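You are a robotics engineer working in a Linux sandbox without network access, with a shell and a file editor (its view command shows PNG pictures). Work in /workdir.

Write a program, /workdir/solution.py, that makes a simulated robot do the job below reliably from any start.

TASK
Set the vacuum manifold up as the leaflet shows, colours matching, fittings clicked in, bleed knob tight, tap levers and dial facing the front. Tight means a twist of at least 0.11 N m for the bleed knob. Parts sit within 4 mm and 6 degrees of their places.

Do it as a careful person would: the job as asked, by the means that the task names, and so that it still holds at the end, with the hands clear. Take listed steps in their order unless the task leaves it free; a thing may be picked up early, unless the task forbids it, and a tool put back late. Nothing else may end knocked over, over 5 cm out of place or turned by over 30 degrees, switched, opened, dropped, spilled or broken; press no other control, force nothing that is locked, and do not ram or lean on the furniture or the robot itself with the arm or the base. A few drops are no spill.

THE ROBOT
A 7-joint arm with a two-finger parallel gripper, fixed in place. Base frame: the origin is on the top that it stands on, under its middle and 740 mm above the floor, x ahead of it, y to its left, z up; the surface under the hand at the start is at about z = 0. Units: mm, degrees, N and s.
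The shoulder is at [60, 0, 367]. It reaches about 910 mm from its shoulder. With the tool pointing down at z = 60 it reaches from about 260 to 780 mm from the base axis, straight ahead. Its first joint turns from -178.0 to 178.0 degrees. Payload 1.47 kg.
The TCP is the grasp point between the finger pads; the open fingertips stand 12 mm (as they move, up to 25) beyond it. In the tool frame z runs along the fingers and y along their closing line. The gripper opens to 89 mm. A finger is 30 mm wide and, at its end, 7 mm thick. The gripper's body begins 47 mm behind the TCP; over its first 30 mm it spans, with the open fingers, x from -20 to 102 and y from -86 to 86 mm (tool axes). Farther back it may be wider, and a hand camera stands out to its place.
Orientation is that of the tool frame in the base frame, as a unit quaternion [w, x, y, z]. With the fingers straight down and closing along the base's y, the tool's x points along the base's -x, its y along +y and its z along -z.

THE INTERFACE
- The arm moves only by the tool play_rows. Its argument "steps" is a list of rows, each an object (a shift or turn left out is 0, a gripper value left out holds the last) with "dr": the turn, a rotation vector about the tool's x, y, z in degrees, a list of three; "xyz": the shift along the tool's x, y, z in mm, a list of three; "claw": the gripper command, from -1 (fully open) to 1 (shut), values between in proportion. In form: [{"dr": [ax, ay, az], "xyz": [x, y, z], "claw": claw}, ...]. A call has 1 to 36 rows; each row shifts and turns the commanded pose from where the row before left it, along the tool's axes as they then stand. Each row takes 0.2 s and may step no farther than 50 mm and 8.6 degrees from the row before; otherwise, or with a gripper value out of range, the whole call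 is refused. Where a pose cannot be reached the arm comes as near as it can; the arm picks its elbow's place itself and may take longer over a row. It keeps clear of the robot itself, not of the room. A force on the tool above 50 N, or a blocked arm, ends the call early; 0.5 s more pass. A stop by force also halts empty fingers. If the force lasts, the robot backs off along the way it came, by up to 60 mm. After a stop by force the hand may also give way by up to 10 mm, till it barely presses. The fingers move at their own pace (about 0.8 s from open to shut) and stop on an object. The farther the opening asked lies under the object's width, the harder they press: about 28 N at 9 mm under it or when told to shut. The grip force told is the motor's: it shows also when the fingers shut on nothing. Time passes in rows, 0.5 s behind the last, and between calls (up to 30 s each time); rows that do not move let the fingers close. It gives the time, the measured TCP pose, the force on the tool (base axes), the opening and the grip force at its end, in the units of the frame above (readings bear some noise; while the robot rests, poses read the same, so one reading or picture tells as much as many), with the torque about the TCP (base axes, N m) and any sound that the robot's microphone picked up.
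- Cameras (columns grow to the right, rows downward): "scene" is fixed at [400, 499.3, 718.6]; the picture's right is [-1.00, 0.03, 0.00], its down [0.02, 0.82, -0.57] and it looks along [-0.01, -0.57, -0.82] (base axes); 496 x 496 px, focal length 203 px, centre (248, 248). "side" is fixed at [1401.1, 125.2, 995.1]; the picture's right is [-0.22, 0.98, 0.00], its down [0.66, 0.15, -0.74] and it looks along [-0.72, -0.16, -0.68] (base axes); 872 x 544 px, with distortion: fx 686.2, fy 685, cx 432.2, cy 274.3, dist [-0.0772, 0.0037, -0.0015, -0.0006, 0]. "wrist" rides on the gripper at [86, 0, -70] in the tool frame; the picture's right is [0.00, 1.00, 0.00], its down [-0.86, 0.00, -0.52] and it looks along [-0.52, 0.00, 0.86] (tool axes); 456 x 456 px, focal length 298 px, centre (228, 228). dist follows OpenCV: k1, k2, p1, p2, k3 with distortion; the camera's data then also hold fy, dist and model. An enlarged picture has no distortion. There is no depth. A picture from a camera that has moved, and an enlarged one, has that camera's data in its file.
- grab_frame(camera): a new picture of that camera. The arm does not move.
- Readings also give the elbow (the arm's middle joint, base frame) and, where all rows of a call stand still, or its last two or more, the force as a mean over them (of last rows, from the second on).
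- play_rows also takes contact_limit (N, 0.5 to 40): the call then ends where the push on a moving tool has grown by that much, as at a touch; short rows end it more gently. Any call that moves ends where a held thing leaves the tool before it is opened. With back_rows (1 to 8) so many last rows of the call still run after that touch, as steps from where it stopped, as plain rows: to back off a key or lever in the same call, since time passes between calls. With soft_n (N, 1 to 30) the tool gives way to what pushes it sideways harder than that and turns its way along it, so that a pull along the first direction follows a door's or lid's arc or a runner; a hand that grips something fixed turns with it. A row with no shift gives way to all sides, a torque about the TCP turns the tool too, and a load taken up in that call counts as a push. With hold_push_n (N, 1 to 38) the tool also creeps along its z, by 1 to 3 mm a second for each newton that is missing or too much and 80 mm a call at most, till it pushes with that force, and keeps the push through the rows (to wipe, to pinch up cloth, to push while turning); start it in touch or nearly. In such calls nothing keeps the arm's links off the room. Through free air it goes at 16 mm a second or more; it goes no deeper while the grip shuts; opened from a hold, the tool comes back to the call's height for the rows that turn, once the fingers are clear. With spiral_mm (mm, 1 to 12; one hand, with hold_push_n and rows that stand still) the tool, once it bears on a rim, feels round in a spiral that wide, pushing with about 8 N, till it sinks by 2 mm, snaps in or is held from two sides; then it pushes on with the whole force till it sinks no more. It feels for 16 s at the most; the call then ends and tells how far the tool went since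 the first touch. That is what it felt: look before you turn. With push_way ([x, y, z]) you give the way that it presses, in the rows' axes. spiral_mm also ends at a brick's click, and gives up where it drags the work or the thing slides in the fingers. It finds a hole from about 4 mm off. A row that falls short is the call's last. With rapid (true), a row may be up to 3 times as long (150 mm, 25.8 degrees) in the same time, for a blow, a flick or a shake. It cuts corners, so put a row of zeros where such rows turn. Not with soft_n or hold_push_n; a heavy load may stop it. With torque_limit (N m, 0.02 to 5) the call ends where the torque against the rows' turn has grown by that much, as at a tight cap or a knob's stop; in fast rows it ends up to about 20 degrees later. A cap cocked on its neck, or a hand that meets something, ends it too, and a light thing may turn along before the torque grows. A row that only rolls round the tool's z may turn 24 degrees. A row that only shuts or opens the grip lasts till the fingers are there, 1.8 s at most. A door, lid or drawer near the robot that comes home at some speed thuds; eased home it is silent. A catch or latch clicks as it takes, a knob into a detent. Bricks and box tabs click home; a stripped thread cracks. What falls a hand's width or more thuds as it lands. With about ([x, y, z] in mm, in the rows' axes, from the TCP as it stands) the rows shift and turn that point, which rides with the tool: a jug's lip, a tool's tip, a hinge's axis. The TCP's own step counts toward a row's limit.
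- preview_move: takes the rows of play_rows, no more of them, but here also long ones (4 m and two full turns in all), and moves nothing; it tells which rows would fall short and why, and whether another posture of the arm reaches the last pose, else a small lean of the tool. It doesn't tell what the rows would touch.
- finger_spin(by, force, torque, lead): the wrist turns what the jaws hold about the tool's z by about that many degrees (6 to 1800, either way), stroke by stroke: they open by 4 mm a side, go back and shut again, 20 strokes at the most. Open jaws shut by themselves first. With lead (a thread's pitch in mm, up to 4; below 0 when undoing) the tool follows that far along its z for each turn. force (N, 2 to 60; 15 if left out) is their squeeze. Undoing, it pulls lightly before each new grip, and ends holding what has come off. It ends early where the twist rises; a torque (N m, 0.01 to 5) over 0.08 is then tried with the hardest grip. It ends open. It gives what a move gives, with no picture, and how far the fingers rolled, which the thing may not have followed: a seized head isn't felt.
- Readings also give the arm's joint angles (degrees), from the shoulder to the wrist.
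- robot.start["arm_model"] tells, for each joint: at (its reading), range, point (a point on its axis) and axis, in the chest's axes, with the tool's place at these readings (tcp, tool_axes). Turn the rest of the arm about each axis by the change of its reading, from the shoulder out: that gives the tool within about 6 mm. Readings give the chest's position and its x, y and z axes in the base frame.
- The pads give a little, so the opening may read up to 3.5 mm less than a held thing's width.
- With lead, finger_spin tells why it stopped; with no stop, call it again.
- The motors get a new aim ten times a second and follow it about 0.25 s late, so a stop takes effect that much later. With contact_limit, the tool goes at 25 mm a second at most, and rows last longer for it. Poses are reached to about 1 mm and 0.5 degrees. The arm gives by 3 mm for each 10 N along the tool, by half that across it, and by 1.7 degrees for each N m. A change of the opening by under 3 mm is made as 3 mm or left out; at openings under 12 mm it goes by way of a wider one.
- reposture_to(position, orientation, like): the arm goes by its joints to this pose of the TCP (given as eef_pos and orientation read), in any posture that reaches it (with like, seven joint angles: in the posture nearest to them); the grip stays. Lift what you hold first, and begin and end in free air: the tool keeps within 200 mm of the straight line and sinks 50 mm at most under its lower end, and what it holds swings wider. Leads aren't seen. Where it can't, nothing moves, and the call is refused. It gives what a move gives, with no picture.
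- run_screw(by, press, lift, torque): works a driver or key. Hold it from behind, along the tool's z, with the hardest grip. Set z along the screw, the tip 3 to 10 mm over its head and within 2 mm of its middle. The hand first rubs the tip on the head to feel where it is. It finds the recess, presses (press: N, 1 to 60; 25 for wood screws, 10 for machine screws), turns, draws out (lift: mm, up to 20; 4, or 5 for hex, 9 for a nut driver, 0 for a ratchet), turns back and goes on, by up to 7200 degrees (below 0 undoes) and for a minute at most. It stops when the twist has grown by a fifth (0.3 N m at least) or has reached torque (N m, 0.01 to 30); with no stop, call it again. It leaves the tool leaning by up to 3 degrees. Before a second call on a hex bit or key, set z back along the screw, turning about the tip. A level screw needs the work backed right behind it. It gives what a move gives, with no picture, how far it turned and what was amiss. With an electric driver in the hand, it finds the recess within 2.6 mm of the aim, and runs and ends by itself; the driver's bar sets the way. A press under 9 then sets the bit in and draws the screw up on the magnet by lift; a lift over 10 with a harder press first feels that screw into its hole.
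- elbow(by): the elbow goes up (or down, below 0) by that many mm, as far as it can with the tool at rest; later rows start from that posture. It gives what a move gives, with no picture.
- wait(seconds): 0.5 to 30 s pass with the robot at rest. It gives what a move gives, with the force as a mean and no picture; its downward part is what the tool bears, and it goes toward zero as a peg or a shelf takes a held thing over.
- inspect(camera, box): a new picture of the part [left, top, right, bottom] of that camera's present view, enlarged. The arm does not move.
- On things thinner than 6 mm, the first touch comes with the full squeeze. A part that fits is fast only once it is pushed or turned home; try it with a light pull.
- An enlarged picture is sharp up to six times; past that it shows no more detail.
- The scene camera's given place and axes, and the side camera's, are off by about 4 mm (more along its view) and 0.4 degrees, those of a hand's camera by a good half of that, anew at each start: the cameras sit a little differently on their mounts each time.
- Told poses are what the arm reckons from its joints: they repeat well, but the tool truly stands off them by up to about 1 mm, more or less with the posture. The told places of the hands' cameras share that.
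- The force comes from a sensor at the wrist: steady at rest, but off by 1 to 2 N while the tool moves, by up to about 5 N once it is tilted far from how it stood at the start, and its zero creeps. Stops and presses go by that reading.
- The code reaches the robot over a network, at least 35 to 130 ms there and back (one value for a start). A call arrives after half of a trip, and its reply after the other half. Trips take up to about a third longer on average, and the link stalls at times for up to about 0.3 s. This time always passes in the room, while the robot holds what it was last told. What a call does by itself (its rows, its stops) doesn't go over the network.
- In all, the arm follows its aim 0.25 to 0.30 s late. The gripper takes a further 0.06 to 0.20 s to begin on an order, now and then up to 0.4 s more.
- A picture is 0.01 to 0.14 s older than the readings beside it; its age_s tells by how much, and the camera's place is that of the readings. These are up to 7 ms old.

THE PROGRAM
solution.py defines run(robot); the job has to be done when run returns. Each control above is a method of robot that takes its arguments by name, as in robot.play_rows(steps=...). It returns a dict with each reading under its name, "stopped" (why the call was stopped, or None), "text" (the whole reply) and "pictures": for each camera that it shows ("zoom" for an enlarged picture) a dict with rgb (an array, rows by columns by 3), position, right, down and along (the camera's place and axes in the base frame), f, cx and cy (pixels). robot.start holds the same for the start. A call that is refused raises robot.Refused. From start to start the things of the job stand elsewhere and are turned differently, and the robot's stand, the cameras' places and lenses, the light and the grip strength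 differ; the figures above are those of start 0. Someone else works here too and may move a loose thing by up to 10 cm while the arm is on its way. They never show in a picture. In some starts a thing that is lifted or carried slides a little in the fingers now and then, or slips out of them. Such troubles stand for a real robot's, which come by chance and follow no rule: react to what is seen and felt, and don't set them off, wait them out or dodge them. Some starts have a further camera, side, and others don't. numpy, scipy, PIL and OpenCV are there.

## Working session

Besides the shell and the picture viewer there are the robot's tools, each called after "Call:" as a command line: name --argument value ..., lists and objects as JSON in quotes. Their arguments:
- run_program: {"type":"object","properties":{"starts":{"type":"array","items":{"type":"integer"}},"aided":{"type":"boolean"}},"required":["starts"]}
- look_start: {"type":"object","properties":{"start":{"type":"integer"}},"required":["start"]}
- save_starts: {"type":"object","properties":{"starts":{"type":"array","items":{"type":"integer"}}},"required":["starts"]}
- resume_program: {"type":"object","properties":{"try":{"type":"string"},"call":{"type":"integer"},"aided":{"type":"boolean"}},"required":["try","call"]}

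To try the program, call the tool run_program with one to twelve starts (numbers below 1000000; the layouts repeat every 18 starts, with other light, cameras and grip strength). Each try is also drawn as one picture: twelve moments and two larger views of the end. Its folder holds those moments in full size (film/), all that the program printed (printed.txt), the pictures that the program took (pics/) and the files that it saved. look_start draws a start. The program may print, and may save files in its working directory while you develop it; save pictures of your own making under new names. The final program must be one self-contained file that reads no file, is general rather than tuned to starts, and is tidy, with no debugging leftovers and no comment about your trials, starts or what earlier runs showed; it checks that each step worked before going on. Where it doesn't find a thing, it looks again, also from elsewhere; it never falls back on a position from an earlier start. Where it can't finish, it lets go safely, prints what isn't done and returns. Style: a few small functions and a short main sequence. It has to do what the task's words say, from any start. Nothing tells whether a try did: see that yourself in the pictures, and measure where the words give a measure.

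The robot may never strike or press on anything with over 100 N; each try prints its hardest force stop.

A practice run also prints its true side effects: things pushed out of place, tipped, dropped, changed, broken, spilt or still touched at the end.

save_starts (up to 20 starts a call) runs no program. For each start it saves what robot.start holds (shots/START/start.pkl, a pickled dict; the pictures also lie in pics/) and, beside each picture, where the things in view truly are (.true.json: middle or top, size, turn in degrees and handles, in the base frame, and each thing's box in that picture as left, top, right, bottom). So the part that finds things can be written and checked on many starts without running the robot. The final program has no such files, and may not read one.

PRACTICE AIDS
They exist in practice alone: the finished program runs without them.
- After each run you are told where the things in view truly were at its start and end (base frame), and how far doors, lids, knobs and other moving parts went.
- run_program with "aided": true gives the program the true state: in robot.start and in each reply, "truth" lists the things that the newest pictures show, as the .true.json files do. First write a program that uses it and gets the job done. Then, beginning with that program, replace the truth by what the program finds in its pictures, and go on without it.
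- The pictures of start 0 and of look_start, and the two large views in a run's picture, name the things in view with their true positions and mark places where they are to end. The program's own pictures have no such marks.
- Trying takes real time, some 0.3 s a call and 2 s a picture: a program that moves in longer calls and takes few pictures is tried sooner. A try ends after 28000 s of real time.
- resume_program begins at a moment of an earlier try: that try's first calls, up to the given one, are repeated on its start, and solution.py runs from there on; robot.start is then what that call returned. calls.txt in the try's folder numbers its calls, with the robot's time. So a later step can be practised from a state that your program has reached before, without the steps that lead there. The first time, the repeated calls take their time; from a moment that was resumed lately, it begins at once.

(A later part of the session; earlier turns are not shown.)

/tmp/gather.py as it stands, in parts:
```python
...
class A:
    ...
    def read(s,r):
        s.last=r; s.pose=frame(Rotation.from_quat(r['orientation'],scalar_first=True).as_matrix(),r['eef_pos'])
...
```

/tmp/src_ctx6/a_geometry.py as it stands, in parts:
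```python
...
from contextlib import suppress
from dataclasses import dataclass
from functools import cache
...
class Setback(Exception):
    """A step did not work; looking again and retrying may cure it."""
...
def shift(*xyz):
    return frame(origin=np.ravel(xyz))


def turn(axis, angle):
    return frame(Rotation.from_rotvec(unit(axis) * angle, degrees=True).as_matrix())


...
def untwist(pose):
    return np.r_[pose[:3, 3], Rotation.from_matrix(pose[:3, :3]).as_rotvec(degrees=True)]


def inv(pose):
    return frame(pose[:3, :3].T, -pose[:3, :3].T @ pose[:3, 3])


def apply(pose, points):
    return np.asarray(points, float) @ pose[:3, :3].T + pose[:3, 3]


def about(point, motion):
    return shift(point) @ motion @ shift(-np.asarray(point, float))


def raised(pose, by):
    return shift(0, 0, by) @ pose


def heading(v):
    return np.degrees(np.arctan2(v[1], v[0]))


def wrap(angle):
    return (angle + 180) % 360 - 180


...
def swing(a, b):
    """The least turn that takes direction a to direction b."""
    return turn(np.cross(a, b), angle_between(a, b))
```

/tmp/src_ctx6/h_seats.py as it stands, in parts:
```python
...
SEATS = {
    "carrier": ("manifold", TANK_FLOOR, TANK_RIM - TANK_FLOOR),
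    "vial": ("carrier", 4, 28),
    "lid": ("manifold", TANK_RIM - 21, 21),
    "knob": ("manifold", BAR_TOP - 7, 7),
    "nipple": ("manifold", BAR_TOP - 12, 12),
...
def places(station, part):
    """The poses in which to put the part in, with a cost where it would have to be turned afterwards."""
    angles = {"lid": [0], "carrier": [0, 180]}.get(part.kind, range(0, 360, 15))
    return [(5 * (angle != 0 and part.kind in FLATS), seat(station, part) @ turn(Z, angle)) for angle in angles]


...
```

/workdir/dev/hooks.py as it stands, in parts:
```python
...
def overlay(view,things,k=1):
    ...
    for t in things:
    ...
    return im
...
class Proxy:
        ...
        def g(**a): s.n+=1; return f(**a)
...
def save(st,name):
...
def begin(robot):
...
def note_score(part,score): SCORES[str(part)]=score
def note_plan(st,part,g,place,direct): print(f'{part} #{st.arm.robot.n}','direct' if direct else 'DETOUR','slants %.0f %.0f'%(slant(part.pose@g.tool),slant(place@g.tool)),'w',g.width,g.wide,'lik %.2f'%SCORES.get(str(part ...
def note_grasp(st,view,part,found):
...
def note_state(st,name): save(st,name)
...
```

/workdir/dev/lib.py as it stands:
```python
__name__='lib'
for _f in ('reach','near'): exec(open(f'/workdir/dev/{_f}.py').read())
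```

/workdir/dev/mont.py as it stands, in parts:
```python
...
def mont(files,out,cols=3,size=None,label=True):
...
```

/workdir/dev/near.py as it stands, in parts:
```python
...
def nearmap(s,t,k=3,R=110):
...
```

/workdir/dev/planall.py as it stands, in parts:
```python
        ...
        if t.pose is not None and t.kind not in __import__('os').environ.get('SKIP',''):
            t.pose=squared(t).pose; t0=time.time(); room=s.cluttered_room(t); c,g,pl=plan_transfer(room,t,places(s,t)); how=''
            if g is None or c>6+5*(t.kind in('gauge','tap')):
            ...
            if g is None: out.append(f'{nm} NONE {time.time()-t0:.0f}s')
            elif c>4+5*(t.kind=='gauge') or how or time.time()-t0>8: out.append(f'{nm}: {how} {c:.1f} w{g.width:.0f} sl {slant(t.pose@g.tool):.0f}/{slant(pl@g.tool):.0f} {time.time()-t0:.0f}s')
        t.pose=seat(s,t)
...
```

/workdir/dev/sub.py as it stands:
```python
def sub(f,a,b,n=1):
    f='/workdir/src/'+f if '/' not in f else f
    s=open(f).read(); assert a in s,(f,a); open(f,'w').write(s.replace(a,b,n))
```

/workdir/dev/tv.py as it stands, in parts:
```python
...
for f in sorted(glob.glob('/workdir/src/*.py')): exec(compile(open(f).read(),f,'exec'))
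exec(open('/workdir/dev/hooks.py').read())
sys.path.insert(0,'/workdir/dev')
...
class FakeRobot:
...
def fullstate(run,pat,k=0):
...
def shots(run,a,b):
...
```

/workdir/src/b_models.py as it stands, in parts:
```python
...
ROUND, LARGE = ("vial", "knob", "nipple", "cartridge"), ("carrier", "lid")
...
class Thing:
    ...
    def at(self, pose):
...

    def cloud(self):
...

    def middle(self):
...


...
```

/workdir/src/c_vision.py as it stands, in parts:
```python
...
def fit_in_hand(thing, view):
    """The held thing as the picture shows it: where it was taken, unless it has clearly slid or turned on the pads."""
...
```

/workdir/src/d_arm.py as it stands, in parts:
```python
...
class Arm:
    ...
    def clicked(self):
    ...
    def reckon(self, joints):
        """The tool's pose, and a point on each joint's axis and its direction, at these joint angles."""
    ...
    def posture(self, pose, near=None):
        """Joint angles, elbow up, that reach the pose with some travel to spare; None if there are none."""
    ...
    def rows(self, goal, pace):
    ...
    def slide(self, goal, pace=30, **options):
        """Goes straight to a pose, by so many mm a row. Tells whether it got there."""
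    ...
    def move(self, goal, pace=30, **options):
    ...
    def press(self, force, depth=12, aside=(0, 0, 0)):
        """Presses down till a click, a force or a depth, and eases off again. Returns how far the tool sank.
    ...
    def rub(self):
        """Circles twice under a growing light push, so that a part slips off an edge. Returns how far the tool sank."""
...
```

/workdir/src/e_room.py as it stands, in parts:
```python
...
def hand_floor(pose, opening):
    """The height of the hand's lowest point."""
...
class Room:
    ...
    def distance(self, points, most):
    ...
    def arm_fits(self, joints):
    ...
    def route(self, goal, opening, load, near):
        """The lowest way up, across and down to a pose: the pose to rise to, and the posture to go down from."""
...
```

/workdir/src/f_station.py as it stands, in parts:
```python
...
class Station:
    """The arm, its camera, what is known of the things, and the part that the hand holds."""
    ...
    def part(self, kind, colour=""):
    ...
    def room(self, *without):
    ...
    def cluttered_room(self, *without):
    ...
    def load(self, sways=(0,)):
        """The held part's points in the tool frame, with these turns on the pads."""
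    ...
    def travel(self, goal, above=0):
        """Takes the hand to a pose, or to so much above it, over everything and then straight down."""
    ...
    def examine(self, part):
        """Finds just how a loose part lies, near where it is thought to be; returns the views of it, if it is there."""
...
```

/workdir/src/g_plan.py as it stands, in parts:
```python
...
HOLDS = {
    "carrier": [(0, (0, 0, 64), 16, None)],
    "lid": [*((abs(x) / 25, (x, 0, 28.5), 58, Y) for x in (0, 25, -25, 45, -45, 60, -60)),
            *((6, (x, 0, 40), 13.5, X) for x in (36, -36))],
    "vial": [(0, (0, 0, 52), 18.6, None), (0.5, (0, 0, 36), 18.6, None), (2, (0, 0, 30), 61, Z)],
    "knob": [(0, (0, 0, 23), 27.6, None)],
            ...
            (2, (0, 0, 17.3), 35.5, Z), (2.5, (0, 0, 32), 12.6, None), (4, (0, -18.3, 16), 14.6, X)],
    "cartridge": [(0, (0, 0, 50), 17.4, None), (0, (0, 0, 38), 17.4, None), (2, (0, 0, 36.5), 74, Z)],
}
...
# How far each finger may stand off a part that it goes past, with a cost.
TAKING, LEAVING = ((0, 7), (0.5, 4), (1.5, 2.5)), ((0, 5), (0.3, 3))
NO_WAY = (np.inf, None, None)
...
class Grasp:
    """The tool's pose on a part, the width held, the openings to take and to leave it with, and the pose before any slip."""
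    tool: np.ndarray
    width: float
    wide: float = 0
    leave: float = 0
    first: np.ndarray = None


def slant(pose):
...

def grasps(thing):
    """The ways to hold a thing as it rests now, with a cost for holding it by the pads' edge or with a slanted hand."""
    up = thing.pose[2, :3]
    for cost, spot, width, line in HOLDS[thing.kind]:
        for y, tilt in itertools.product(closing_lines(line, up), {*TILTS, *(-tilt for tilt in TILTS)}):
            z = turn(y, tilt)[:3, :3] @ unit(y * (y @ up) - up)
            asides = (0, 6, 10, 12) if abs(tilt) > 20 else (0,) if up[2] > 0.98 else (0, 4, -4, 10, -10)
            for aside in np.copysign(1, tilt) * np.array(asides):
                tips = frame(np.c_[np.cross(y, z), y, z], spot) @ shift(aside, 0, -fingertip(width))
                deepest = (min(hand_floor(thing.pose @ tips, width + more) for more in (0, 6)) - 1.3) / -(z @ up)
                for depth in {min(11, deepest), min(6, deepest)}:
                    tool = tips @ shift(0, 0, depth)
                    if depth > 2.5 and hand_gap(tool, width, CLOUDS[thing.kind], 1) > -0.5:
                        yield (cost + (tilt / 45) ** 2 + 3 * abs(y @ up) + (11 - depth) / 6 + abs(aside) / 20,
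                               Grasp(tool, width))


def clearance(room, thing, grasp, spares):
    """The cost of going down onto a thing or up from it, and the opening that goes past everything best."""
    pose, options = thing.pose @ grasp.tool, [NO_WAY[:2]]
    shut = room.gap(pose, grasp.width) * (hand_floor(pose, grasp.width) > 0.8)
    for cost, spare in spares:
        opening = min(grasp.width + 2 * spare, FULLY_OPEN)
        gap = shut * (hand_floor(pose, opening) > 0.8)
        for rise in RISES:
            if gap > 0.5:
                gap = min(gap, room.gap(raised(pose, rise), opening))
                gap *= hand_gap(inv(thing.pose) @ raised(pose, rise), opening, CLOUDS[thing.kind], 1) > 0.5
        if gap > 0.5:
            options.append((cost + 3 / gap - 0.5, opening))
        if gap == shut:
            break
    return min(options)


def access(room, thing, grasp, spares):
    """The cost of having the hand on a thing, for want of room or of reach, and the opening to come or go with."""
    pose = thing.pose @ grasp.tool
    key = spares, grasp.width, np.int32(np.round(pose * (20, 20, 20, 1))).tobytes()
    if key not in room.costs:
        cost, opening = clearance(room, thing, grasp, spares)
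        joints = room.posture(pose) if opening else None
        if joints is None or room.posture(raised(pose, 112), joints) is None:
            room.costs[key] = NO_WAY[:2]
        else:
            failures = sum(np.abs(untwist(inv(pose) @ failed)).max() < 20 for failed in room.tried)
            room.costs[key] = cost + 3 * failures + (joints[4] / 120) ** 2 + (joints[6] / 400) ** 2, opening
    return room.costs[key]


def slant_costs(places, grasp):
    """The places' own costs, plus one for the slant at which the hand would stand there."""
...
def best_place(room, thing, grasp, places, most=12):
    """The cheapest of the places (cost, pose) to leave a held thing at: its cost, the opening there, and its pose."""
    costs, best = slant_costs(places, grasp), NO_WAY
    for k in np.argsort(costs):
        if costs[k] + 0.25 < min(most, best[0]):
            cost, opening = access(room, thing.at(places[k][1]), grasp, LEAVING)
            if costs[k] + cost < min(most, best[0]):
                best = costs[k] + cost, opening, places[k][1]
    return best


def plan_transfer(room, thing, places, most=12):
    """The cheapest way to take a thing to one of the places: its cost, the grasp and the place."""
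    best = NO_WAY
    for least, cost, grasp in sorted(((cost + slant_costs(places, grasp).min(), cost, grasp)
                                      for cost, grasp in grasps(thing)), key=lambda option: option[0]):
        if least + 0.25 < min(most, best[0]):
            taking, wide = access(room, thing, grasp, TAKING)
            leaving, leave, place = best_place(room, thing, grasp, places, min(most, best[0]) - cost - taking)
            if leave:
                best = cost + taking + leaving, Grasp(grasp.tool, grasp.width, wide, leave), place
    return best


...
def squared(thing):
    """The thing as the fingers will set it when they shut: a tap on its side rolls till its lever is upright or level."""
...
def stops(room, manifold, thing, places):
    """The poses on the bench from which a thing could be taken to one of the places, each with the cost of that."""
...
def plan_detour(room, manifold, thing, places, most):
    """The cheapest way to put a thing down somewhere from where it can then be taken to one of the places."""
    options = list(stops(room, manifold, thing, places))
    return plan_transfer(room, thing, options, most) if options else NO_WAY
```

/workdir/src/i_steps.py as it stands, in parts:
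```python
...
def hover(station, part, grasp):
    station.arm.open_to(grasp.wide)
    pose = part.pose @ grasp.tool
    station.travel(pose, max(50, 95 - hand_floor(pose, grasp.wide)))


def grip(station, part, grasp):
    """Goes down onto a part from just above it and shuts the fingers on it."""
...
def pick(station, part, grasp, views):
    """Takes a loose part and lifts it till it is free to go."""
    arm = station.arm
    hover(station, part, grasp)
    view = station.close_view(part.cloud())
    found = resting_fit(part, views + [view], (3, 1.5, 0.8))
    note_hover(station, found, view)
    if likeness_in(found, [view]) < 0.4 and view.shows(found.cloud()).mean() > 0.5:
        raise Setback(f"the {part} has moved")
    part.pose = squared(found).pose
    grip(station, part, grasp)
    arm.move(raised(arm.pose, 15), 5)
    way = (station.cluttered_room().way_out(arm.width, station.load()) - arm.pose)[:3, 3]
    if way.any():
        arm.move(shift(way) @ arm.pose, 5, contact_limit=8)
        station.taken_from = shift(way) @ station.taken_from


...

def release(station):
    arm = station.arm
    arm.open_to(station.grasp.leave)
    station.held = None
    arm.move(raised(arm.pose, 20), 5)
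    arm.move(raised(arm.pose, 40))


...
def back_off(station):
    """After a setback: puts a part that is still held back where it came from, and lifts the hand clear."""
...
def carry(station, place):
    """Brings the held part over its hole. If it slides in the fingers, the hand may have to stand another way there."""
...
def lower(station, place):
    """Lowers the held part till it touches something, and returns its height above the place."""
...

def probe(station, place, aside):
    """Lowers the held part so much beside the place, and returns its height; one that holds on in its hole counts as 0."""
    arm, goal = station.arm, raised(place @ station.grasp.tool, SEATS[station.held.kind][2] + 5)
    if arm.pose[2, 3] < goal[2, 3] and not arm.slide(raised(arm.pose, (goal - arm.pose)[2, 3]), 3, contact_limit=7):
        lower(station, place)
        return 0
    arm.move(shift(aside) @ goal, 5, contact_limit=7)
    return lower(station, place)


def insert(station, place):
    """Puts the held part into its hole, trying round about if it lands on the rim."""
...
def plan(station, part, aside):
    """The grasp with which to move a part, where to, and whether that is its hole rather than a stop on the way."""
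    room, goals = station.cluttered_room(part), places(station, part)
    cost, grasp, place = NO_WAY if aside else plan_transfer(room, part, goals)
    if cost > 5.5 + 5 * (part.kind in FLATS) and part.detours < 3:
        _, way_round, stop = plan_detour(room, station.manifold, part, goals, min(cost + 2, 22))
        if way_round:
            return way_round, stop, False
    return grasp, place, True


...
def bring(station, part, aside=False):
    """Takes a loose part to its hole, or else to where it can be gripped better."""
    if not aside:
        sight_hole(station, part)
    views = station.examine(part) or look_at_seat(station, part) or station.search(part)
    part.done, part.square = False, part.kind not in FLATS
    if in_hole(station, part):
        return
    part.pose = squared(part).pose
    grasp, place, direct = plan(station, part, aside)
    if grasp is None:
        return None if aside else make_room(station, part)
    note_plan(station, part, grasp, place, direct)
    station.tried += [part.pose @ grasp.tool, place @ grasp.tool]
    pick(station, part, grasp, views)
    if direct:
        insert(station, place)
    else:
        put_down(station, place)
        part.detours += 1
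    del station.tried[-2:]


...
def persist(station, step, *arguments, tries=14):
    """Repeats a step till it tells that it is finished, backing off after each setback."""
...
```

```bash
cd /workdir; cp -r src /tmp/src_ctx7; cat > /tmp/e.py <<'E'
import sys; sys.path.insert(0,'/workdir/dev')
from sub import sub
G='/workdir/src/g_plan.py'; I='/workdir/src/i_steps.py'
sub(G,'''    "cartridge": [(0, (0, 0, 50), 17.4, None), (0, (0, 0, 38), 17.4, None), (2, (0, 0, 36.5), 74, Z)],''',
'''    "cartridge": [*((cost, (0, 0, z), 17.4, None) for cost, z in ((0, 50), (0, 38), (1, 58), (1.5, 24))),
                  (2, (0, 0, 36.5), 74, Z), (4, (0, 0, 71), 22, None)],''')
sub(G,'''TAKING, LEAVING = ((0, 7), (0.5, 4), (1.5, 2.5)), ((0, 5), (0.3, 3))''',
'''TAKING, SWIVELLING, LEAVING = ((0, 7), (0.5, 4), (1.5, 2.5)), ((0, 22), (0.3, 16), (0.8, 11), (1.5, 7)), ((0, 5), (0.3, 3))''')
sub(G,'''    """The tool's pose on a part, the width held, the openings to take and to leave it with, and the pose before any slip."""
    tool: np.ndarray
    width: float
    wide: float = 0
    leave: float = 0
    first: np.ndarray = None
''','''    """The tool's pose on a part, the width held, and the openings to take and to leave it with.

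    The fingers swivel the part by an angle about a spot as they shut; first is the tool's pose before any slip.
    """
    tool: np.ndarray
    width: float
    wide: float = 0
    leave: float = 0
    swivel: np.ndarray = None
    first: np.ndarray = None

    def settled(self, thing):
        """The pose that the fingers give a thing as they shut on it."""
        return thing.pose if self.swivel is None else thing.pose @ self.swivel
''')
sub(G,'''def grasps(thing):
    """The ways to hold a thing as it rests now, with a cost for holding it by the pads' edge or with a slanted hand."""
    up = thing.pose[2, :3]
    for cost, spot, width, line in HOLDS[thing.kind]:''','''def grasps(thing, holds=None):
    """The ways to hold a thing as it rests now, with a cost for holding it by the pads' edge or with a slanted hand."""
    up = thing.pose[2, :3]
    for cost, spot, width, line in holds or HOLDS[thing.kind]:''')
sub(G,'''def clearance(room''','''def swivelling_grasps(room, thing):
    """The ways to meet a round thing on its side askew, for where the hand has no room or reach to meet it square."""
    for hold in HOLDS[thing.kind][:2] if thing.kind in ROUND and abs(thing.pose[2, 2]) < 0.3 else ():
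        square = list(grasps(thing, [hold]))
        for angle in (20, -20, 35, -35, 50, -50):
            swivel = about(hold[1], turn(thing.pose[2, :3], angle))
            if room.distance(thing.at(thing.pose @ swivel).cloud(), 2.5) >= 2.5:
                yield from ((cost + 2 + abs(angle) / 20, replace(grasp, swivel=swivel)) for cost, grasp in square)


def clearance(room''')
sub(G,'''    pose, options = thing.pose @ grasp.tool, [NO_WAY[:2]]''','''    pose, options = grasp.settled(thing) @ grasp.tool, [NO_WAY[:2]]''')
sub(G,'''    pose = thing.pose @ grasp.tool
    key =''','''    pose = grasp.settled(thing) @ grasp.tool
    key =''')
sub(G,'''    costs, best = slant_costs(places, grasp), NO_WAY
''','''    costs, best, grasp = slant_costs(places, grasp), NO_WAY, replace(grasp, swivel=None)
''')
sub(G,'''def plan_transfer(room, thing, places, most=12):
    """The cheapest way to take a thing to one of the places: its cost, the grasp and the place."""
    best = NO_WAY
    for least, cost, grasp in sorted(((cost + slant_costs(places, grasp).min(), cost, grasp)
                                      for cost, grasp in grasps(thing)), key=lambda option: option[0]):
        if least + 0.25 < min(most, best[0]):
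            taking, wide = access(room, thing, grasp, TAKING)''','''def plan_transfer(room, thing, choice, places, most=12):
    """The cheapest way to take a thing to one of the places with one of the grasps: its cost, the grasp and the place."""
    best = NO_WAY
    for least, cost, grasp in sorted(((cost + slant_costs(places, grasp).min(), cost, grasp)
                                      for cost, grasp in choice), key=lambda option: option[0]):
        if least + 0.25 < min(most, best[0]):
            taking, wide = access(room, thing, grasp, TAKING if grasp.swivel is None else SWIVELLING)''')
sub(G,'''Grasp(grasp.tool, grasp.width, wide, leave), place''','''replace(grasp, wide=wide, leave=leave), place''')
sub(G,'''    options = list(stops(room, manifold, thing, places))
    return plan_transfer(room, thing, options, most) if options else NO_WAY''','''    options, choice = list(stops(room, manifold, thing, places)), [*grasps(thing), *swivelling_grasps(room, thing)]
    return plan_transfer(room, thing, choice, options, most) if options else NO_WAY''')
sub('/workdir/src/a_geometry.py','from dataclasses import dataclass','from dataclasses import dataclass, replace')
sub(I,'''    pose = part.pose @ grasp.tool
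    station.travel(pose, max(50''','''    pose = grasp.settled(part) @ grasp.tool
    station.travel(pose, max(50''')
sub(I,'''    part.pose = squared(found).pose
    grip(''','''    part.pose, grasp.swivel = grasp.settled(squared(found)), None
    grip(''')
sub(I,'plan_transfer(room, part, goals)','plan_transfer(room, part, grasps(part), goals)')
sub(I,'station.tried += [part.pose @ grasp.tool,','station.tried += [grasp.settled(part) @ grasp.tool,')
sub('/workdir/dev/planall.py','plan_transfer(room,t,places(s,t))','plan_transfer(room,t,grasps(t),places(s,t))')
sub('/workdir/dev/planall.py',"w{g.width:.0f} sl","w{g.width:.0f}{'' if g.swivel is None else ' SW%.0f'%np.linalg.norm(untwist(g.swivel)[3:])} sl")
sub('/workdir/dev/hooks.py',"'w',g.width,g.wide,","'w',g.width,g.wide,'' if g.swivel is None else 'SWIVEL %.0f'%np.linalg.norm(untwist(g.swivel)[3:]),")
E
python3 /tmp/e.py; cat > /tmp/t.py <<'E'
exec(open('/workdir/dev/lib.py').read())
for run,pat,c in (('038_start7','green_cartridge','green'),('038_start12','red_cartridge','red'),('038_start12','red_cartridge','green')):
    s=fullstate(run,pat); t=s.part('cartridge',c); room=s.cluttered_room(t)
    t0=time.time(); opts=list(stops(room,s.manifold,t,places(s,t))); t1=time.time()
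    for nm,ch in (('plain',list(grasps(t))),('swivel',list(swivelling_grasps(room,t)))):
        t1=time.time(); cost,g,pl=plan_transfer(room,t,ch,opts,22)
        print(run,c,nm,len(ch),'%.1f'%cost,'%.0fs'%(time.time()-t1),g and (g.width,g.wide,g.swivel is not None and untwist(g.swivel).round(),slant(g.settled(t)@g.tool).round(),(g.settled(t)@g.tool)[2,1].round(2), apply(g.tool,(0,0,24)).round()))
E
OMP_NUM_THREADS=1 python3 /tmp/t.py
```

```text
038_start7 green plain 1160 10.0 2s (17.4, 25.4, False, np.float64(46.0), np.float64(-0.17), array([ 6., -1., 27.]))
038_start7 green swivel 1196 14.9 1s (17.4, 31.4, array([-0., 17.,  3., 20., -0.,  0.]), np.float64(46.0), np.float64(0.17), array([ 6.,  1., 39.]))
038_start12 red plain 1160 inf 2s None
038_start12 red swivel 1038 10.5 2s (17.4, 61.4, array([ -0., -38.,  18., -50.,   0.,  -0.]), np.float64(30.0), np.float64(-0.0), array([ 0., -0., 36.]))
038_start12 green plain 1130 7.3 1s (17.4, 31.4, False, np.float64(30.0), np.float64(-0.0), array([ 0., -0., 10.]))
038_start12 green swivel 646 inf 0s None
```

```bash
cd /workdir; cat > /tmp/t.py <<'E'
exec(open('/workdir/dev/lib.py').read())
s=fullstate('038_start7','blue_cartridge'); t=s.part('cartridge','green'); room=s.cluttered_room(t); why(s,t)
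opts=list(stops(room,s.manifold,t,places(s,t)))
for nm,ch in (('plain',list(grasps(t))),('swivel',list(swivelling_grasps(room,t)))):
    t1=time.time(); cost,g,pl=plan_transfer(room,t,ch,opts,22)
    print(nm,len(ch),'%.1f'%cost,'%.0fs'%(time.time()-t1),g and (g.width,g.wide,g.swivel is not None and untwist(g.swivel).round(),slant(g.settled(t)@g.tool).round(),(g.settled(t)@g.tool)[2,1].round(2), apply(g.tool,(0,0,24)).round()))
names=shots('038_start7',1285,1295); print(names)
ims=[cv2.resize(overlay(pic('038_start7',n,s.lens,s.tint),[t]),(600,600)) for n in names[-2:]]
mont([nearmap(s,t)]+ims,'/tmp/m.png',3,500)
E
rm -f /tmp/m.png; OMP_NUM_THREADS=1 python3 /tmp/t.py
```

```text
green cartridge [ 784. -396.    9.] r 825 axis vs radial 136 {('blocked', 17.4): 348, ('ik', 17.4): 290, ('ik', 74): 312, ('blocked', 74): 48, ('blocked', 22): 174, ('ik', 22): 18}
plain 1190 inf 2s None
swivel 1224 inf 1s None
['1355_zoom', '1359_zoom', '1363_zoom']
```

View /tmp/m.png

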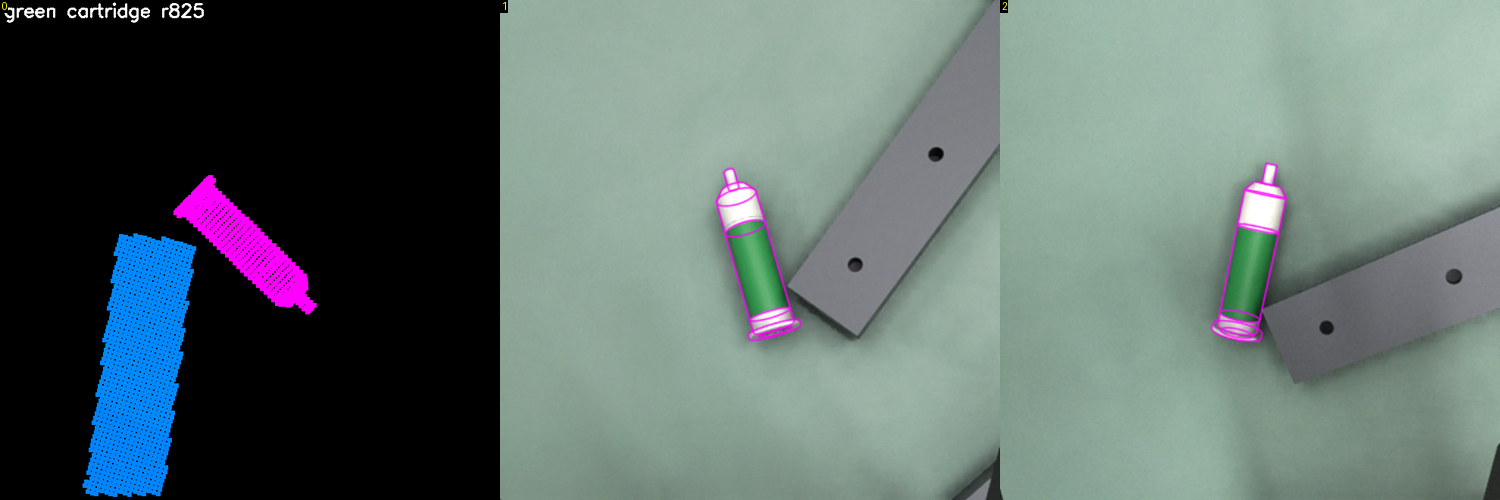

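```bash
cd /workdir; cat > /tmp/e.py <<'E'
import sys; sys.path.insert(0,'/workdir/dev')
from sub import sub
G='/workdir/src/g_plan.py'
sub(G,'''            if room.distance(thing.at(thing.pose @ swivel).cloud(), 2.5) >= 2.5:
                yield from ((cost + 2 + abs(angle) / 20, replace(grasp, swivel=swivel)) for cost, grasp in square)''',
'''            more = 2 + abs(angle) / 20 + 3 * (room.distance(thing.at(thing.pose @ swivel).cloud(), 2.5) < 2.5)
            yield from ((cost + more, replace(grasp, swivel=swivel)) for cost, grasp in square)''')
E
python3 /tmp/e.py; python3 -c "
import json;T=json.load(open('dev/truth.json'));print(list(T['7']))"; cat > /tmp/t.py <<'E'
exec(open('/workdir/dev/lib.py').read())
s=fullstate('038_start7','blue_cartridge'); t=s.part('cartridge','green'); room=s.cluttered_room(t)
C=Counter()
for c,g in swivelling_grasps(room,t):
    a=access(room,t,g,SWIVELLING)
    if a[1]: print('%.1f %.1f'%(c,a[0]),a[1],untwist(g.swivel).round(),slant(g.settled(t)@g.tool).round(),(g.settled(t)@g.tool)[2,1].round(2), apply(g.tool,(0,0,24)).round())
E
OMP_NUM_THREADS=1 python3 /tmp/t.py | sort -n | head -40
```

```text
['vial carrier', 'manifold lid', 'red vial', 'yellow vial', 'green vial', 'blue vial', 'red tap', 'red cartridge', 'yellow tap', 'yellow cartridge', 'green tap', 'green cartridge', 'blue tap', 'blue cartridge', 'brass hose nipple', 'small dial gauge']
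7.9 0.6 61.4 [-0. 13.  2. 20. -0.  0.] 38.0 -0.0 [ 2. -0. 24.]
8.1 0.6 61.4 [-0. 13.  2. 20. -0.  0.] 38.0 -0.0 [ 3. -0. 25.]
8.1 1.2 39.4 [-0. 13.  2. 20. -0.  0.] 38.0 -0.0 [ 2. -0. 27.]
8.2 1.4 39.4 [-0. 13.  2. 20. -0.  0.] 45.0 -0.0 [ 3. -0. 24.]
8.4 1.4 39.4 [-0. 13.  2. 20. -0.  0.] 45.0 -0.0 [ 4. -0. 25.]
8.4 2.9 39.4 [-0. 13.  2. 20. -0.  0.] 45.0 -0.0 [ 3. -0. 27.]
8.4 3.8 31.4 [-0. 13.  2. 20. -0.  0.] 52.0 -0.0 [ 4. -0. 24.]
8.6 0.3 61.4 [-0. 29.  9. 35. -0.  0.] 30.0 0.0 [ 1. -0. 37.]
8.6 0.4 61.4 [-0. 29.  9. 35. -0.  0.] 30.0 -0.0 [ 1. -0. 37.]
8.6 1.0 49.4 [-0. 29.  9. 35. -0.  0.] 30.0 0.0 [ 0. -0. 39.]
8.6 1.2 49.4 [-0. 29.  9. 35. -0.  0.] 30.0 -0.0 [ 0. -0. 39.]
8.7 0.0 61.4 [-0. 22.  7. 35. -0.  0.] 38.0 0.0 [ 2. -0. 24.]
8.7 1.1 49.4 [-0. 29.  9. 35. -0.  0.] 38.0 0.0 [ 2. -0. 36.]
8.8 0.0 61.4 [-0. 22.  7. 35. -0.  0.] 38.0 0.0 [ 2. -0. 27.]
8.8 3.8 31.4 [-0. 13.  2. 20. -0.  0.] 52.0 -0.0 [ 6. -0. 26.]
8.9 0.0 61.4 [-0. 22.  7. 35. -0.  0.] 38.0 0.0 [ 3. -0. 25.]
8.9 1.1 49.4 [-0. 29.  9. 35. -0.  0.] 38.0 0.0 [ 3. -0. 37.]
9.1 2.0 31.4 [-0. 13.  2. 20. -0.  0.] 39.0 -0.17 [ 5. -1. 27.]
9.2 0.0 61.4 [-0. 38. 18. 50. -0.  0.] 30.0 -0.0 [ 0. -0. 36.]
9.2 0.3 61.4 [-0. 22.  7. 35. -0.  0.] 38.0 0.0 [ 2. -0. 32.]
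9.3 0.1 61.4 [-0. 38. 18. 50. -0.  0.] 30.0 -0.0 [ 0. -0. 39.]
9.4 0.0 61.4 [-0. 29. 14. 50. -0.  0.] 38.0 -0.0 [ 2. -0. 24.]
9.4 0.0 61.4 [-0. 38. 18. 50. -0.  0.] 30.0 -0.0 [ 1. -0. 37.]
9.4 0.1 61.4 [-0. 38. 18. 50. -0.  0.] 38.0 -0.0 [ 2. -0. 36.]
9.4 0.2 61.4 [-0. 13.  2. 20. -0.  0.] 46.0 0.17 [ 6.  1. 27.]
9.4 5.9 31.4 [-0. 13.  2. 20. -0.  0.] 46.0 -0.17 [ 6. -1. 27.]
9.5 1.9 61.4 [-0. 38. 18. 50. -0.  0.] 30.0 -0.0 [ 0. -0. 43.]
9.6 0.0 61.4 [-0. 29. 14. 50. -0.  0.] 38.0 -0.0 [ 2. -0. 27.]
9.6 0.0 61.4 [-0. 29. 14. 50. -0.  0.] 38.0 -0.0 [ 3. -0. 25.]
9.6 0.1 61.4 [-0. 38. 18. 50. -0.  0.] 38.0 -0.0 [ 3. -0. 37.]
9.6 0.6 61.4 [-0. 38. 18. 50. -0.  0.] 38.0 -0.0 [ 2. -0. 39.]
9.6 2.7 61.4 [-0. 29.  9. 35. -0.  0.] 31.0 -0.17 [ 3. -1. 38.]
9.7 2.0 31.4 [-0. 13.  2. 20. -0.  0.] 53.0 0.17 [ 7.  1. 28.]
9.9 0.0 61.4 [-0. 22.  7. 35. -0.  0.] 39.0 0.17 [ 5.  1. 27.]
9.9 0.1 61.4 [-0. 22.  7. 35. -0.  0.] 39.0 -0.17 [ 5. -1. 27.]
9.9 0.4 61.4 [-0. 29.  9. 35. -0.  0.] 39.0 0.17 [ 5.  1. 39.]
10.2 0.1 61.4 [-0. 22.  7. 35. -0.  0.] 46.0 0.17 [ 6.  1. 27.]
10.3 0.0 61.4 [-0. 38. 18. 50. -0.  0.] 31.0 0.17 [ 3.  1. 38.]
10.6 0.0 61.4 [-0. 29. 14. 50. -0.  0.] 39.0 -0.17 [ 5. -1. 27.]
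10.6 0.0 61.4 [-0. 29. 14. 50. -0.  0.] 39.0 0.17 [ 5.  1. 27.]
```

```bash
cd /workdir; cat > /tmp/e.py <<'E'
import sys,re; sys.path.insert(0,'/workdir/dev')
from sub import sub
G='/workdir/src/g_plan.py'; I='/workdir/src/i_steps.py'
sub(G,'''        gap = shut * (hand_floor(pose, opening) > 0.8)
''','''        gap = shut * (hand_floor(pose, opening) > 0.8)
        for between in np.arange(grasp.width + 15, opening, 15) if gap > 0.5 else ():
            gap = min(gap, room.gap(pose, between))
''')
s=open(I).read(); a=s.index('def probe('); b=s.index('    release(station)\n    facing')
s=s[:a]+'''def lift_out(station, place, height):
    """Lifts the held part till its foot is so high over its hole. Tells whether it came, rather than holding on."""
    arm = station.arm
    rise = (place @ station.grasp.tool - arm.pose)[2, 3] + SEATS[station.held.kind][2] + height
    return rise <= 0 or arm.slide(raised(arm.pose, rise), 3, contact_limit=7)


def enters(station, place, aside):
    """Lowers the held part so much beside the place, and tells whether it has gone into its hole."""
    arm, kind = station.arm, station.held.kind
    if not lift_out(station, place, 5):
        lower(station, place)
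        return True
    arm.move(shift(aside) @ raised(place @ station.grasp.tool, SEATS[kind][2] + 5), 5, contact_limit=7)
    left = lower(station, place)
    if kind == "cartridge":
        return arm.press(19, 3.3) > 2.2 and arm.pushed > 7
    if kind != "knob" and left > 2.5 and arm.rub() > 1:
        left = lower(station, place)
    return kind == "knob" or left < min(0.55 * SEATS[kind][2], 8)


def insert(station, place):
    """Puts the held part into its hole, trying round about if it lands on the rim."""
    arm, part = station.arm, station.held
    place = carry(station, place)
    note_state(station, f"{part} over")
    arm.heard.clear()
    for number in range(11):
        if enters(station, place, 1.1 * number ** 0.5 * turn(Z, 137.5 * number)[:3, 0]) or arm.clicked():
            break
        if (number % 4 == 1 or part.kind == "cartridge") and lift_out(station, place, 10):
            place = carry(station, place)
    else:
        raise Setback(f"the {part} does not go in")
'''+s[b:]
open(I,'w').write(s)
E
python3 /tmp/e.py; cat > dev/far.py <<'E'
def run(robot):
    import traceback
    st=begin(robot); t0=time.time()
    try:
        persist(st,Station.take_stock,tries=3)
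        far=sorted((p for p in st.parts if p.kind=='cartridge' and p.pose is not None and np.hypot(*(p.middle()-st.arm.shoulder)[:2])>785),key=lambda p:-np.hypot(*(p.middle()-st.arm.shoulder)[:2]))
        for part in far:
            save(st,str(part))
            def step(s,p):
                bring(s,p,True); return p.detours>0
            persist(st,step,part,tries=3); was=part.pose; v=st.examine(part); print('  now',len(v),untwist(inv(was)@part.pose).round(1))
    except Exception: traceback.print_exc(file=__import__('sys').stdout)
    back_off(st); print(f'calls {st.arm.robot.n} real {time.time()-t0:.0f} cpu {time.process_time():.0f}')
E
dev/build.sh dev/hooks.py dev/far.py
```

```text
1852 solution.py
```

Call:
run_program --starts '[7,12,2]'

```text
start 7: the program ran to its end; ended at 169 s after 111 calls; force stops 0; side effects: none; picture: runs/039_start7/film.png
truly, at the start (base frame, mm): vial carrier middle [410.0, 185.0, 38.0], turned 38.0 degrees; manifold lid middle [370.0, 21.0, 22.0], turned 45.0 degrees; red vial middle [696.0, -157.0, 30.0], turned 171.0 degrees; yellow vial middle [817.0, -368.0, 30.0], turned 98.0 degrees; green vial middle [380.0, -326.0, 30.0], turned 15.0 degrees; blue vial middle [583.0, -273.0, 30.0], turned -60.0 degrees; red tap middle [701.0, -276.0, 28.0], turned -46.0 degrees; red cartridge middle [558.0, -470.0, 9.0], turned -168.0 degrees; yellow tap middle [663.0, -312.0, 28.0], turned -46.0 degrees; yellow cartridge middle [772.0, -218.0, 9.0], turned -132.0 degrees; green tap middle [626.0, -349.0, 28.0], turned -46.0 degrees; green cartridge middle [784.0, -398.0, 9.0], turned -73.0 degrees; blue tap middle [588.0, -385.0, 28.0], turned -46.0 degrees; blue cartridge middle [503.0, -387.0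, 9.0], turned -107.0 degrees; brass hose nipple middle [355.0, -276.0, 8.0], turned 56.0 degrees; small dial gauge middle [279.0, -168.0, 11.0], turned 36.0 degrees
truly, at the end (base frame, mm): vial carrier middle [410.0, 185.0, 38.0], turned 38.0 degrees; manifold lid middle [370.0, 21.0, 22.0], turned 45.0 degrees; red vial middle [696.0, -157.0, 30.0], turned 171.0 degrees; yellow vial middle [817.0, -368.0, 30.0], turned 98.0 degrees; green vial middle [380.0, -326.0, 30.0], turned 15.0 degrees; blue vial middle [583.0, -273.0, 30.0], turned -60.0 degrees; red tap middle [701.0, -276.0, 28.0], turned -46.0 degrees; red cartridge middle [558.0, -470.0, 9.0], turned -168.0 degrees; yellow tap middle [663.0, -312.0, 28.0], turned -46.0 degrees; yellow cartridge middle [772.0, -218.0, 9.0], turned -132.0 degrees; green tap middle [626.0, -349.0, 28.0], turned -46.0 degrees; green cartridge middle [320.0, -317.0, 8.0], turned 0.0 degrees; blue tap middle [588.0, -385.0, 28.0], turned -46.0 degrees; blue cartridge middle [503.0, -387.0, 9.0], turned -107.0 degrees; brass hose nipple middle [355.0, -276.0, 8.0], turned 56.0 degrees; small dial gauge middle [279.0, -168.0, 11.0], turned 36.0 degrees
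stock missing [] lens [ 1.02  2.07  0.29 -0.24  0.03  0.12]
green cartridge #77 DETOUR slants 45 45 w 17.4 31.4 SWIVEL 20 lik 0.91 at [386.  -9.   9.]
    hover lik 0.92 shown 1.00
    held 0.38 SLID [-0.   2.8  0.3] 0.76
  now 2 [ 0.  -0.3  0.2  0.3  0.   0. ]
calls 111 real 226 cpu 70

start 12: the program ran to its end; ended at 312 s after 205 calls; force stops 0; side effects: none; picture: runs/039_start12/film.png
truly, at the start (base frame, mm): vial carrier middle [241.0, 88.0, 38.0], turned 41.0 degrees; manifold lid middle [307.0, 21.0, 22.0], turned 48.0 degrees; red vial middle [677.0, -449.0, 30.0], turned -154.0 degrees; yellow vial middle [601.0, -375.0, 30.0], turned -20.0 degrees; green vial middle [750.0, -350.0, 30.0], turned -150.0 degrees; blue vial middle [360.0, -251.0, 30.0], turned 70.0 degrees; red tap middle [710.0, -197.0, 28.0], turned -43.0 degrees; red cartridge middle [825.0, -218.0, 9.0], turned 69.0 degrees; yellow tap middle [674.0, -235.0, 28.0], turned -43.0 degrees; yellow cartridge middle [505.0, -446.0, 9.0], turned -137.0 degrees; green tap middle [638.0, -273.0, 28.0], turned -43.0 degrees; green cartridge middle [832.0, -173.0, 9.0], turned 14.0 degrees; blue tap middle [602.0, -311.0, 28.0], turned -43.0 degrees; blue cartridge middle [566.0, 13.0, 9.0], turned -134.0 degrees; brass hose nipple middle [291.0, -194.0, 8.0], turned 159.0 degrees; small dial gauge middle [481.0, -410.0, 11.0], turned -168.0 degrees
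truly, at the end (base frame, mm): vial carrier middle [241.0, 88.0, 38.0], turned 41.0 degrees; manifold lid middle [307.0, 21.0, 22.0], turned 48.0 degrees; red vial middle [677.0, -449.0, 30.0], turned -154.0 degrees; yellow vial middle [601.0, -375.0, 30.0], turned -20.0 degrees; green vial middle [750.0, -350.0, 30.0], turned -150.0 degrees; blue vial middle [360.0, -251.0, 30.0], turned 70.0 degrees; red tap middle [710.0, -197.0, 28.0], turned -43.0 degrees; red cartridge middle [370.0, 230.0, 8.0], turned 180.0 degrees; yellow tap middle [674.0, -235.0, 28.0], turned -43.0 degrees; yellow cartridge middle [505.0, -446.0, 9.0], turned -137.0 degrees; green tap middle [638.0, -273.0, 28.0], turned -43.0 degrees; green cartridge middle [447.0, 133.0, 8.0], turned -60.0 degrees; blue tap middle [602.0, -311.0, 28.0], turned -43.0 degrees; blue cartridge middle [566.0, 13.0, 9.0], turned -134.0 degrees; brass hose nipple middle [291.0, -194.0, 8.0], turned 159.0 degrees; small dial gauge middle [481.0, -410.0, 11.0], turned -168.0 degrees
stock missing [] lens [ 0.24  0.09 -1.55  0.2   0.06 -0.27]
red cartridge #90 DETOUR slants 30 30 w 17.4 61.4 SWIVEL 50 lik 0.91 at [339.  97.   9.]
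    hover lik 0.95 shown 1.00
    held 0.51 SLID [-2.5 -1.8  5.7] 0.80
Trying again: there is no clear way to go.
    held 0.80 
red cartridge #125 DETOUR slants 30 30 w 17.4 31.4  lik 0.93 at [350.  92.   9.]
    hover lik 0.76 shown 1.00
    held 0.38 SLID [-0.9 -0.4  0.3] 0.90
  now 2 [-0.2 -0.7 -0.2 -0.4  0.2 -0.3]
green cartridge #175 DETOUR slants 30 30 w 17.4 31.4  lik 0.91 at [313. 134.   9.]
    hover lik 0.93 shown 1.00
    held 0.66 SLID [ 0.3 -1.3  0.8] 0.89
  now 2 [-0.6 -2.3  0.1 -0.1  0.1  0.1]
calls 205 real 374 cpu 97

start 2: the program ran to its end; ended at 153 s after 109 calls; force stops 0; side effects: none; picture: runs/039_start2/film.png
truly, at the start (base frame, mm): vial carrier middle [87.0, 299.0, 38.0], turned 90.0 degrees; manifold lid middle [213.0, 279.0, 22.0], turned 90.0 degrees; red vial middle [802.0, 267.0, 30.0], turned 94.0 degrees; yellow vial middle [388.0, 436.0, 30.0], turned -166.0 degrees; green vial middle [632.0, 421.0, 30.0], turned -87.0 degrees; blue vial middle [534.0, 413.0, 30.0], turned 101.0 degrees; red tap middle [658.0, 337.0, 28.0], turned -2.0 degrees; red cartridge middle [518.0, 125.0, 8.0], turned 123.0 degrees; yellow tap middle [656.0, 285.0, 28.0], turned -2.0 degrees; yellow cartridge middle [775.0, 431.0, 9.0], turned 17.0 degrees; green tap middle [654.0, 233.0, 28.0], turned -2.0 degrees; green cartridge middle [571.0, 100.0, 8.0], turned -108.0 degrees; blue tap middle [618.0, 162.0, 7.0], turned 94.0 degrees; blue cartridge middle [702.0, 138.0, 14.0], turned -68.0 degrees; brass hose nipple middle [400.0, 132.0, 8.0], turned 63.0 degrees; small dial gauge middle [470.0, 424.0, 11.0], turned 61.0 degrees
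truly, at the end (base frame, mm): vial carrier middle [87.0, 299.0, 38.0], turned 90.0 degrees; manifold lid middle [213.0, 279.0, 22.0], turned 90.0 degrees; red vial middle [802.0, 267.0, 30.0], turned 94.0 degrees; yellow vial middle [388.0, 436.0, 30.0], turned -166.0 degrees; green vial middle [632.0, 421.0, 30.0], turned -87.0 degrees; blue vial middle [534.0, 413.0, 30.0], turned 101.0 degrees; red tap middle [658.0, 337.0, 28.0], turned -2.0 degrees; red cartridge middle [518.0, 125.0, 8.0], turned 123.0 degrees; yellow tap middle [656.0, 285.0, 28.0], turned -2.0 degrees; yellow cartridge middle [775.0, 55.0, 8.0], turned 91.0 degrees; green tap middle [654.0, 233.0, 28.0], turned -2.0 degrees; green cartridge middle [571.0, 100.0, 8.0], turned -108.0 degrees; blue tap middle [618.0, 162.0, 7.0], turned 94.0 degrees; blue cartridge middle [702.0, 138.0, 14.0], turned -68.0 degrees; brass hose nipple middle [400.0, 132.0, 8.0], turned 63.0 degrees; small dial gauge middle [470.0, 424.0, 11.0], turned 61.0 degrees
stock missing [] lens [ 0.93 -0.03 -1.85  0.31  0.07 -0.06]
yellow cartridge #79 DETOUR slants 38 39 w 17.4 31.4  lik 0.93 at [375.  98.  10.]
    hover lik 0.93 shown 1.00
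    held 0.75 
  now 2 [-0.8  3.2  0.4  0.2  0.1 -0.3]
calls 109 real 203 cpu 68
```

```bash
cd /workdir; sed -n 88,112p runs/039_start12/calls.txt | cut -c1-330; ls runs/039_start12 | grep -E "^k|state"
```

```text
88 99.7 s reposture_to
89 100.7 s wait
90 100.8 s inspect
91 121.3 s play_rows
92 123.5 s reposture_to
93 124.6 s wait
94 124.7 s inspect
95 128.6 s play_rows
96 130.0 s play_rows
97 131.4 s play_rows
98 132.6 s play_rows
99 134.3 s play_rows
100 136.1 s reposture_to
101 138.6 s reposture_to
102 140.2 s play_rows
103 141.2 s wait
104 141.3 s inspect
105 144.3 s play_rows
106 146.0 s reposture_to
107 147.6 s reposture_to
108 149.1 s reposture_to
109 150.0 s play_rows
110 151.1 s wait
111 151.2 s inspect
112 153.3 s reposture_to
k0084_stock_manifold.pkl
k0094_hover_red_cartridge.pkl
k0104_held_red_cartridge.pkl
k0111_held_red_cartridge.pkl
k0133_hover_red_cartridge.pkl
k0145_held_red_cartridge.pkl
k0179_hover_green_cartridge.pkl
k0189_held_green_cartridge.pkl
state_0084_red_cartridge.pkl
state_0166_green_cartridge.pkl
```

```bash
cd /workdir; cat > /tmp/t.py <<'E'
exec(open('/workdir/dev/lib.py').read())
s=fullstate('039_start12','red_cartridge'); t=s.part('cartridge','red')
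d,vs,part=K('/workdir/runs/039_start12/k0104_held_red_cartridge.pkl'); v=vs[0]
found=fit_in_hand(part,v); first=inv(part.pose)@v.tool; tool=inv(found.pose)@v.tool
place=raised(part.pose,8.8-part.pose[2,3]); print(place.round(2)); s.held=t; s.grasp=Grasp(tool,17.4,31.4,27.4,None,first)
s.arm.pose=v.tool; s.arm.joints=s.arm.posture(v.tool); s.arm.width=16; print(s.arm.joints, s.arm.limits.T)
room=s.room()
for g in (first,tool):
    pose=place@g; near=s.arm.posture(pose); up=raised(pose,110); last=s.arm.posture(up,near); print(near,last,hand_floor(pose,17.4))
    for j in (s.arm.joints,last):
        P=s.arm.reckon(j)[0]; car=apply(P,s.load((0,12,-12))); print(hand_floor(P,16),car[:,2].min(),room.gap(P,16,12),room.distance(car,12),room.arm_fits(j))
    try: print(room.route(up,16,s.load((0,12,-12)),near)[1])
    except Setback as e: print(e)
E
OMP_NUM_THREADS=1 python3 /tmp/t.py
```

```text
[[   0.      0.87   -0.5   497.37]
 [  -0.      0.5     0.87 -351.47]
 [   1.     -0.      0.      8.8 ]
 [   0.      0.      0.      1.  ]]
None [[-175. -116. -175.   -3. -175.  -95. -175.]
 [ 175.  118.  175.  181.  175.  178.  175.]]
[-14.11  43.99 -11.82 132.41  28.32 -22.14  10.36] [  8.62  26.87 -36.35 139.33  25.94  -6.36  12.32] 5.355763620202396Traceback (most recent call last):
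  File "/tmp/t.py", line 11, in <module>
    P=s.arm.reckon(j)[0]; car=apply(P,s.load((0,12,-12))); print(hand_floor(P,16),car[:,2].min(),room.gap(P,16,12),room.distance(car,12),room.arm_fits(j))
      ~~~~~~~~~~~~^^^
  File "/workdir/src/d_arm.py", line 41, in reckon
    turns = Rotation.from_rotvec(self.axes * (joints - self.rest)[:, None], degrees=True).as_matrix()
                                              ~~~~~~~^~~~~~~~~~~
TypeError: unsupported operand type(s) for -: 'NoneType' and 'float'
```

```bash
cd /workdir; sed -i 's/s.arm.joints=s.arm.posture(v.tool)/s.arm.joints=s.arm.posture(v.tool,s.arm.posture(place@first))/; s/for j in (s.arm.joints,last):/for j in [j for j in (s.arm.joints,last) if j is not None]:/' /tmp/t.py; OMP_NUM_THREADS=1 python3 /tmp/t.py
```

```text
[[   0.      0.87   -0.5   497.37]
 [  -0.      0.5     0.87 -351.47]
 [   1.     -0.      0.      8.8 ]
 [   0.      0.      0.      1.  ]]
[  5.76  28.15 -32.65 138.66  29.73  -7.84   9.13] [[-175. -116. -175.   -3. -175.  -95. -175.]
 [ 175.  118.  175.  181.  175.  178.  175.]]
[-14.11  43.99 -11.82 132.41  28.32 -22.14  10.36] [  8.62  26.87 -36.35 139.33  25.94  -6.36  12.32] 5.355763620202396
105.80209660818677 85.99835662046908 12 12 True
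115.36303001588985 95.55930816502178 12 12 True
[  8.6   26.86 -36.38 139.36  25.67  -6.37  12.55]
[-13.78  41.37 -16.55 130.93  15.61 -11.64  19.84] None 9.729441856906956
105.80209660818677 85.99835662046908 12 12 True
there is no clear way to go
```

```bash
cd /workdir; cat > /tmp/t2.py <<'E'
exec(open('/workdir/dev/lib.py').read())
s=Station(FakeRobot(12)); arm=s.arm; rng=np.random.default_rng(0)
def posture2(self, pose, near=None, decay=20, N=50):
    out = apply(pose, (0, 0, -245)) - self.shoulder
    if np.linalg.norm(out) > 730: return None
    if near is None:
        level = swing(pose[:3, 2], -Z) @ pose
        near = (heading(out), 20, 0, 90, 0, 70, wrap(heading(out) - heading(level[:3, 0])))
    joints = np.array(near, float)
    for k in range(N):
        tool, points, axes = self.reckon(joints)
        miss = np.r_[pose[:3, 3] - tool[:3, 3], 4 * untwist(pose @ inv(tool))[3:]]
        slopes = np.c_[np.radians(np.cross(axes, tool[:3, 3] - points)), 4 * axes].T
        pull = -joints * (0, 0, 0.5, 0, 0.1, 0, 0) * max(0,1-k/decay)
        step = pull + slopes.T @ np.linalg.solve(slopes @ slopes.T + 1e-3 * np.eye(6), miss - slopes @ pull)
        joints += step / max(1, np.abs(step).max() / 20)
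        if np.abs(step).max() < 0.3 and np.abs(miss).max() < 0.5:
            spare = (10, 10, 10, 2, 10, 10, 10)
            within = (joints > self.limits[:, 0] + spare) & (joints < self.limits[:, 1] - spare)
            return joints if within.all() and joints[3] > 20 else None
C=Counter(); rows=[]
for i in range(1500):
    r=rng.uniform(250,750); tilt=rng.choice([0,15,30,45,60]); az=rng.uniform(0,360)
    pose=shift(60+r,0,rng.uniform(20,280))@turn(turn(Z,az)[:3,1],tilt)@turn(Z,rng.uniform(0,360))@turn(Y,180)
    a=arm.posture(pose); b=posture2(arm,pose); C[tilt,a is not None,b is not None]+=1
    if a is not None and b is not None: rows.append(np.abs(a-b).max())
    if a is None and b is not None and C['n']<12: C['n']+=1; print(tilt,round(az),round(r),b.round())
print(sorted((k,v) for k,v in C.items() if k!='n')); print(np.percentile(rows,(50,90,99,100)))
E
OMP_NUM_THREADS=1 python3 /tmp/t2.py
```

```text
60 202 733 [-42.  80.  50.  94. -13. -21.  61.]
45 211 578 [ -55.   66.   51.  124.   13.  -21. -111.]
60 189 483 [  99.  -53.  -90.  159.   29.  -54. -137.]
15 127 331 [  44.   34.  -40.  157.  -35.  -13. -110.]
45 276 583 [ -20.   53.    8.   83.   38.   69. -165.]
45 198 693 [-29.  41.  35. 108.  25.  -6. -18.]
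30 218 523 [-42.  51.  39. 128.  23. -10.  77.]
45 214 558 [-60.  69.  56. 127.  24. -20. -97.]
60 154 724 [ 47.  81. -56.  97.   3. -17. -64.]
45 190 306 [  98.  -82. -131.  175.    3.  -78. -126.]
15 226 372 [-33.  26.  34. 151.  46.  -4.  54.]
60 203 695 [-47.  84.  50. 100. -16. -25. 126.]
[((np.int64(0), False, False), 39), ((np.int64(0), True, True), 276), ((np.int64(15), False, False), 48), ((np.int64(15), False, True), 3), ((np.int64(15), True, True), 275), ((np.int64(30), False, False), 69), ((np.int64(30), False, True), 3), ((np.int64(30), True, False), 1), ((np.int64(30), True, True), 204), ((np.int64(45), False, False), 97), ((np.int64(45), False, True), 11), ((np.int64(45), True, True), 183), ((np.int64(60), False, False), 106), ((np.int64(60), False, True), 4), ((np.int64(60), True, False), 2), ((np.int64(60), True, True), 179)]
[ 0.32  2.77 24.43 68.37]
```

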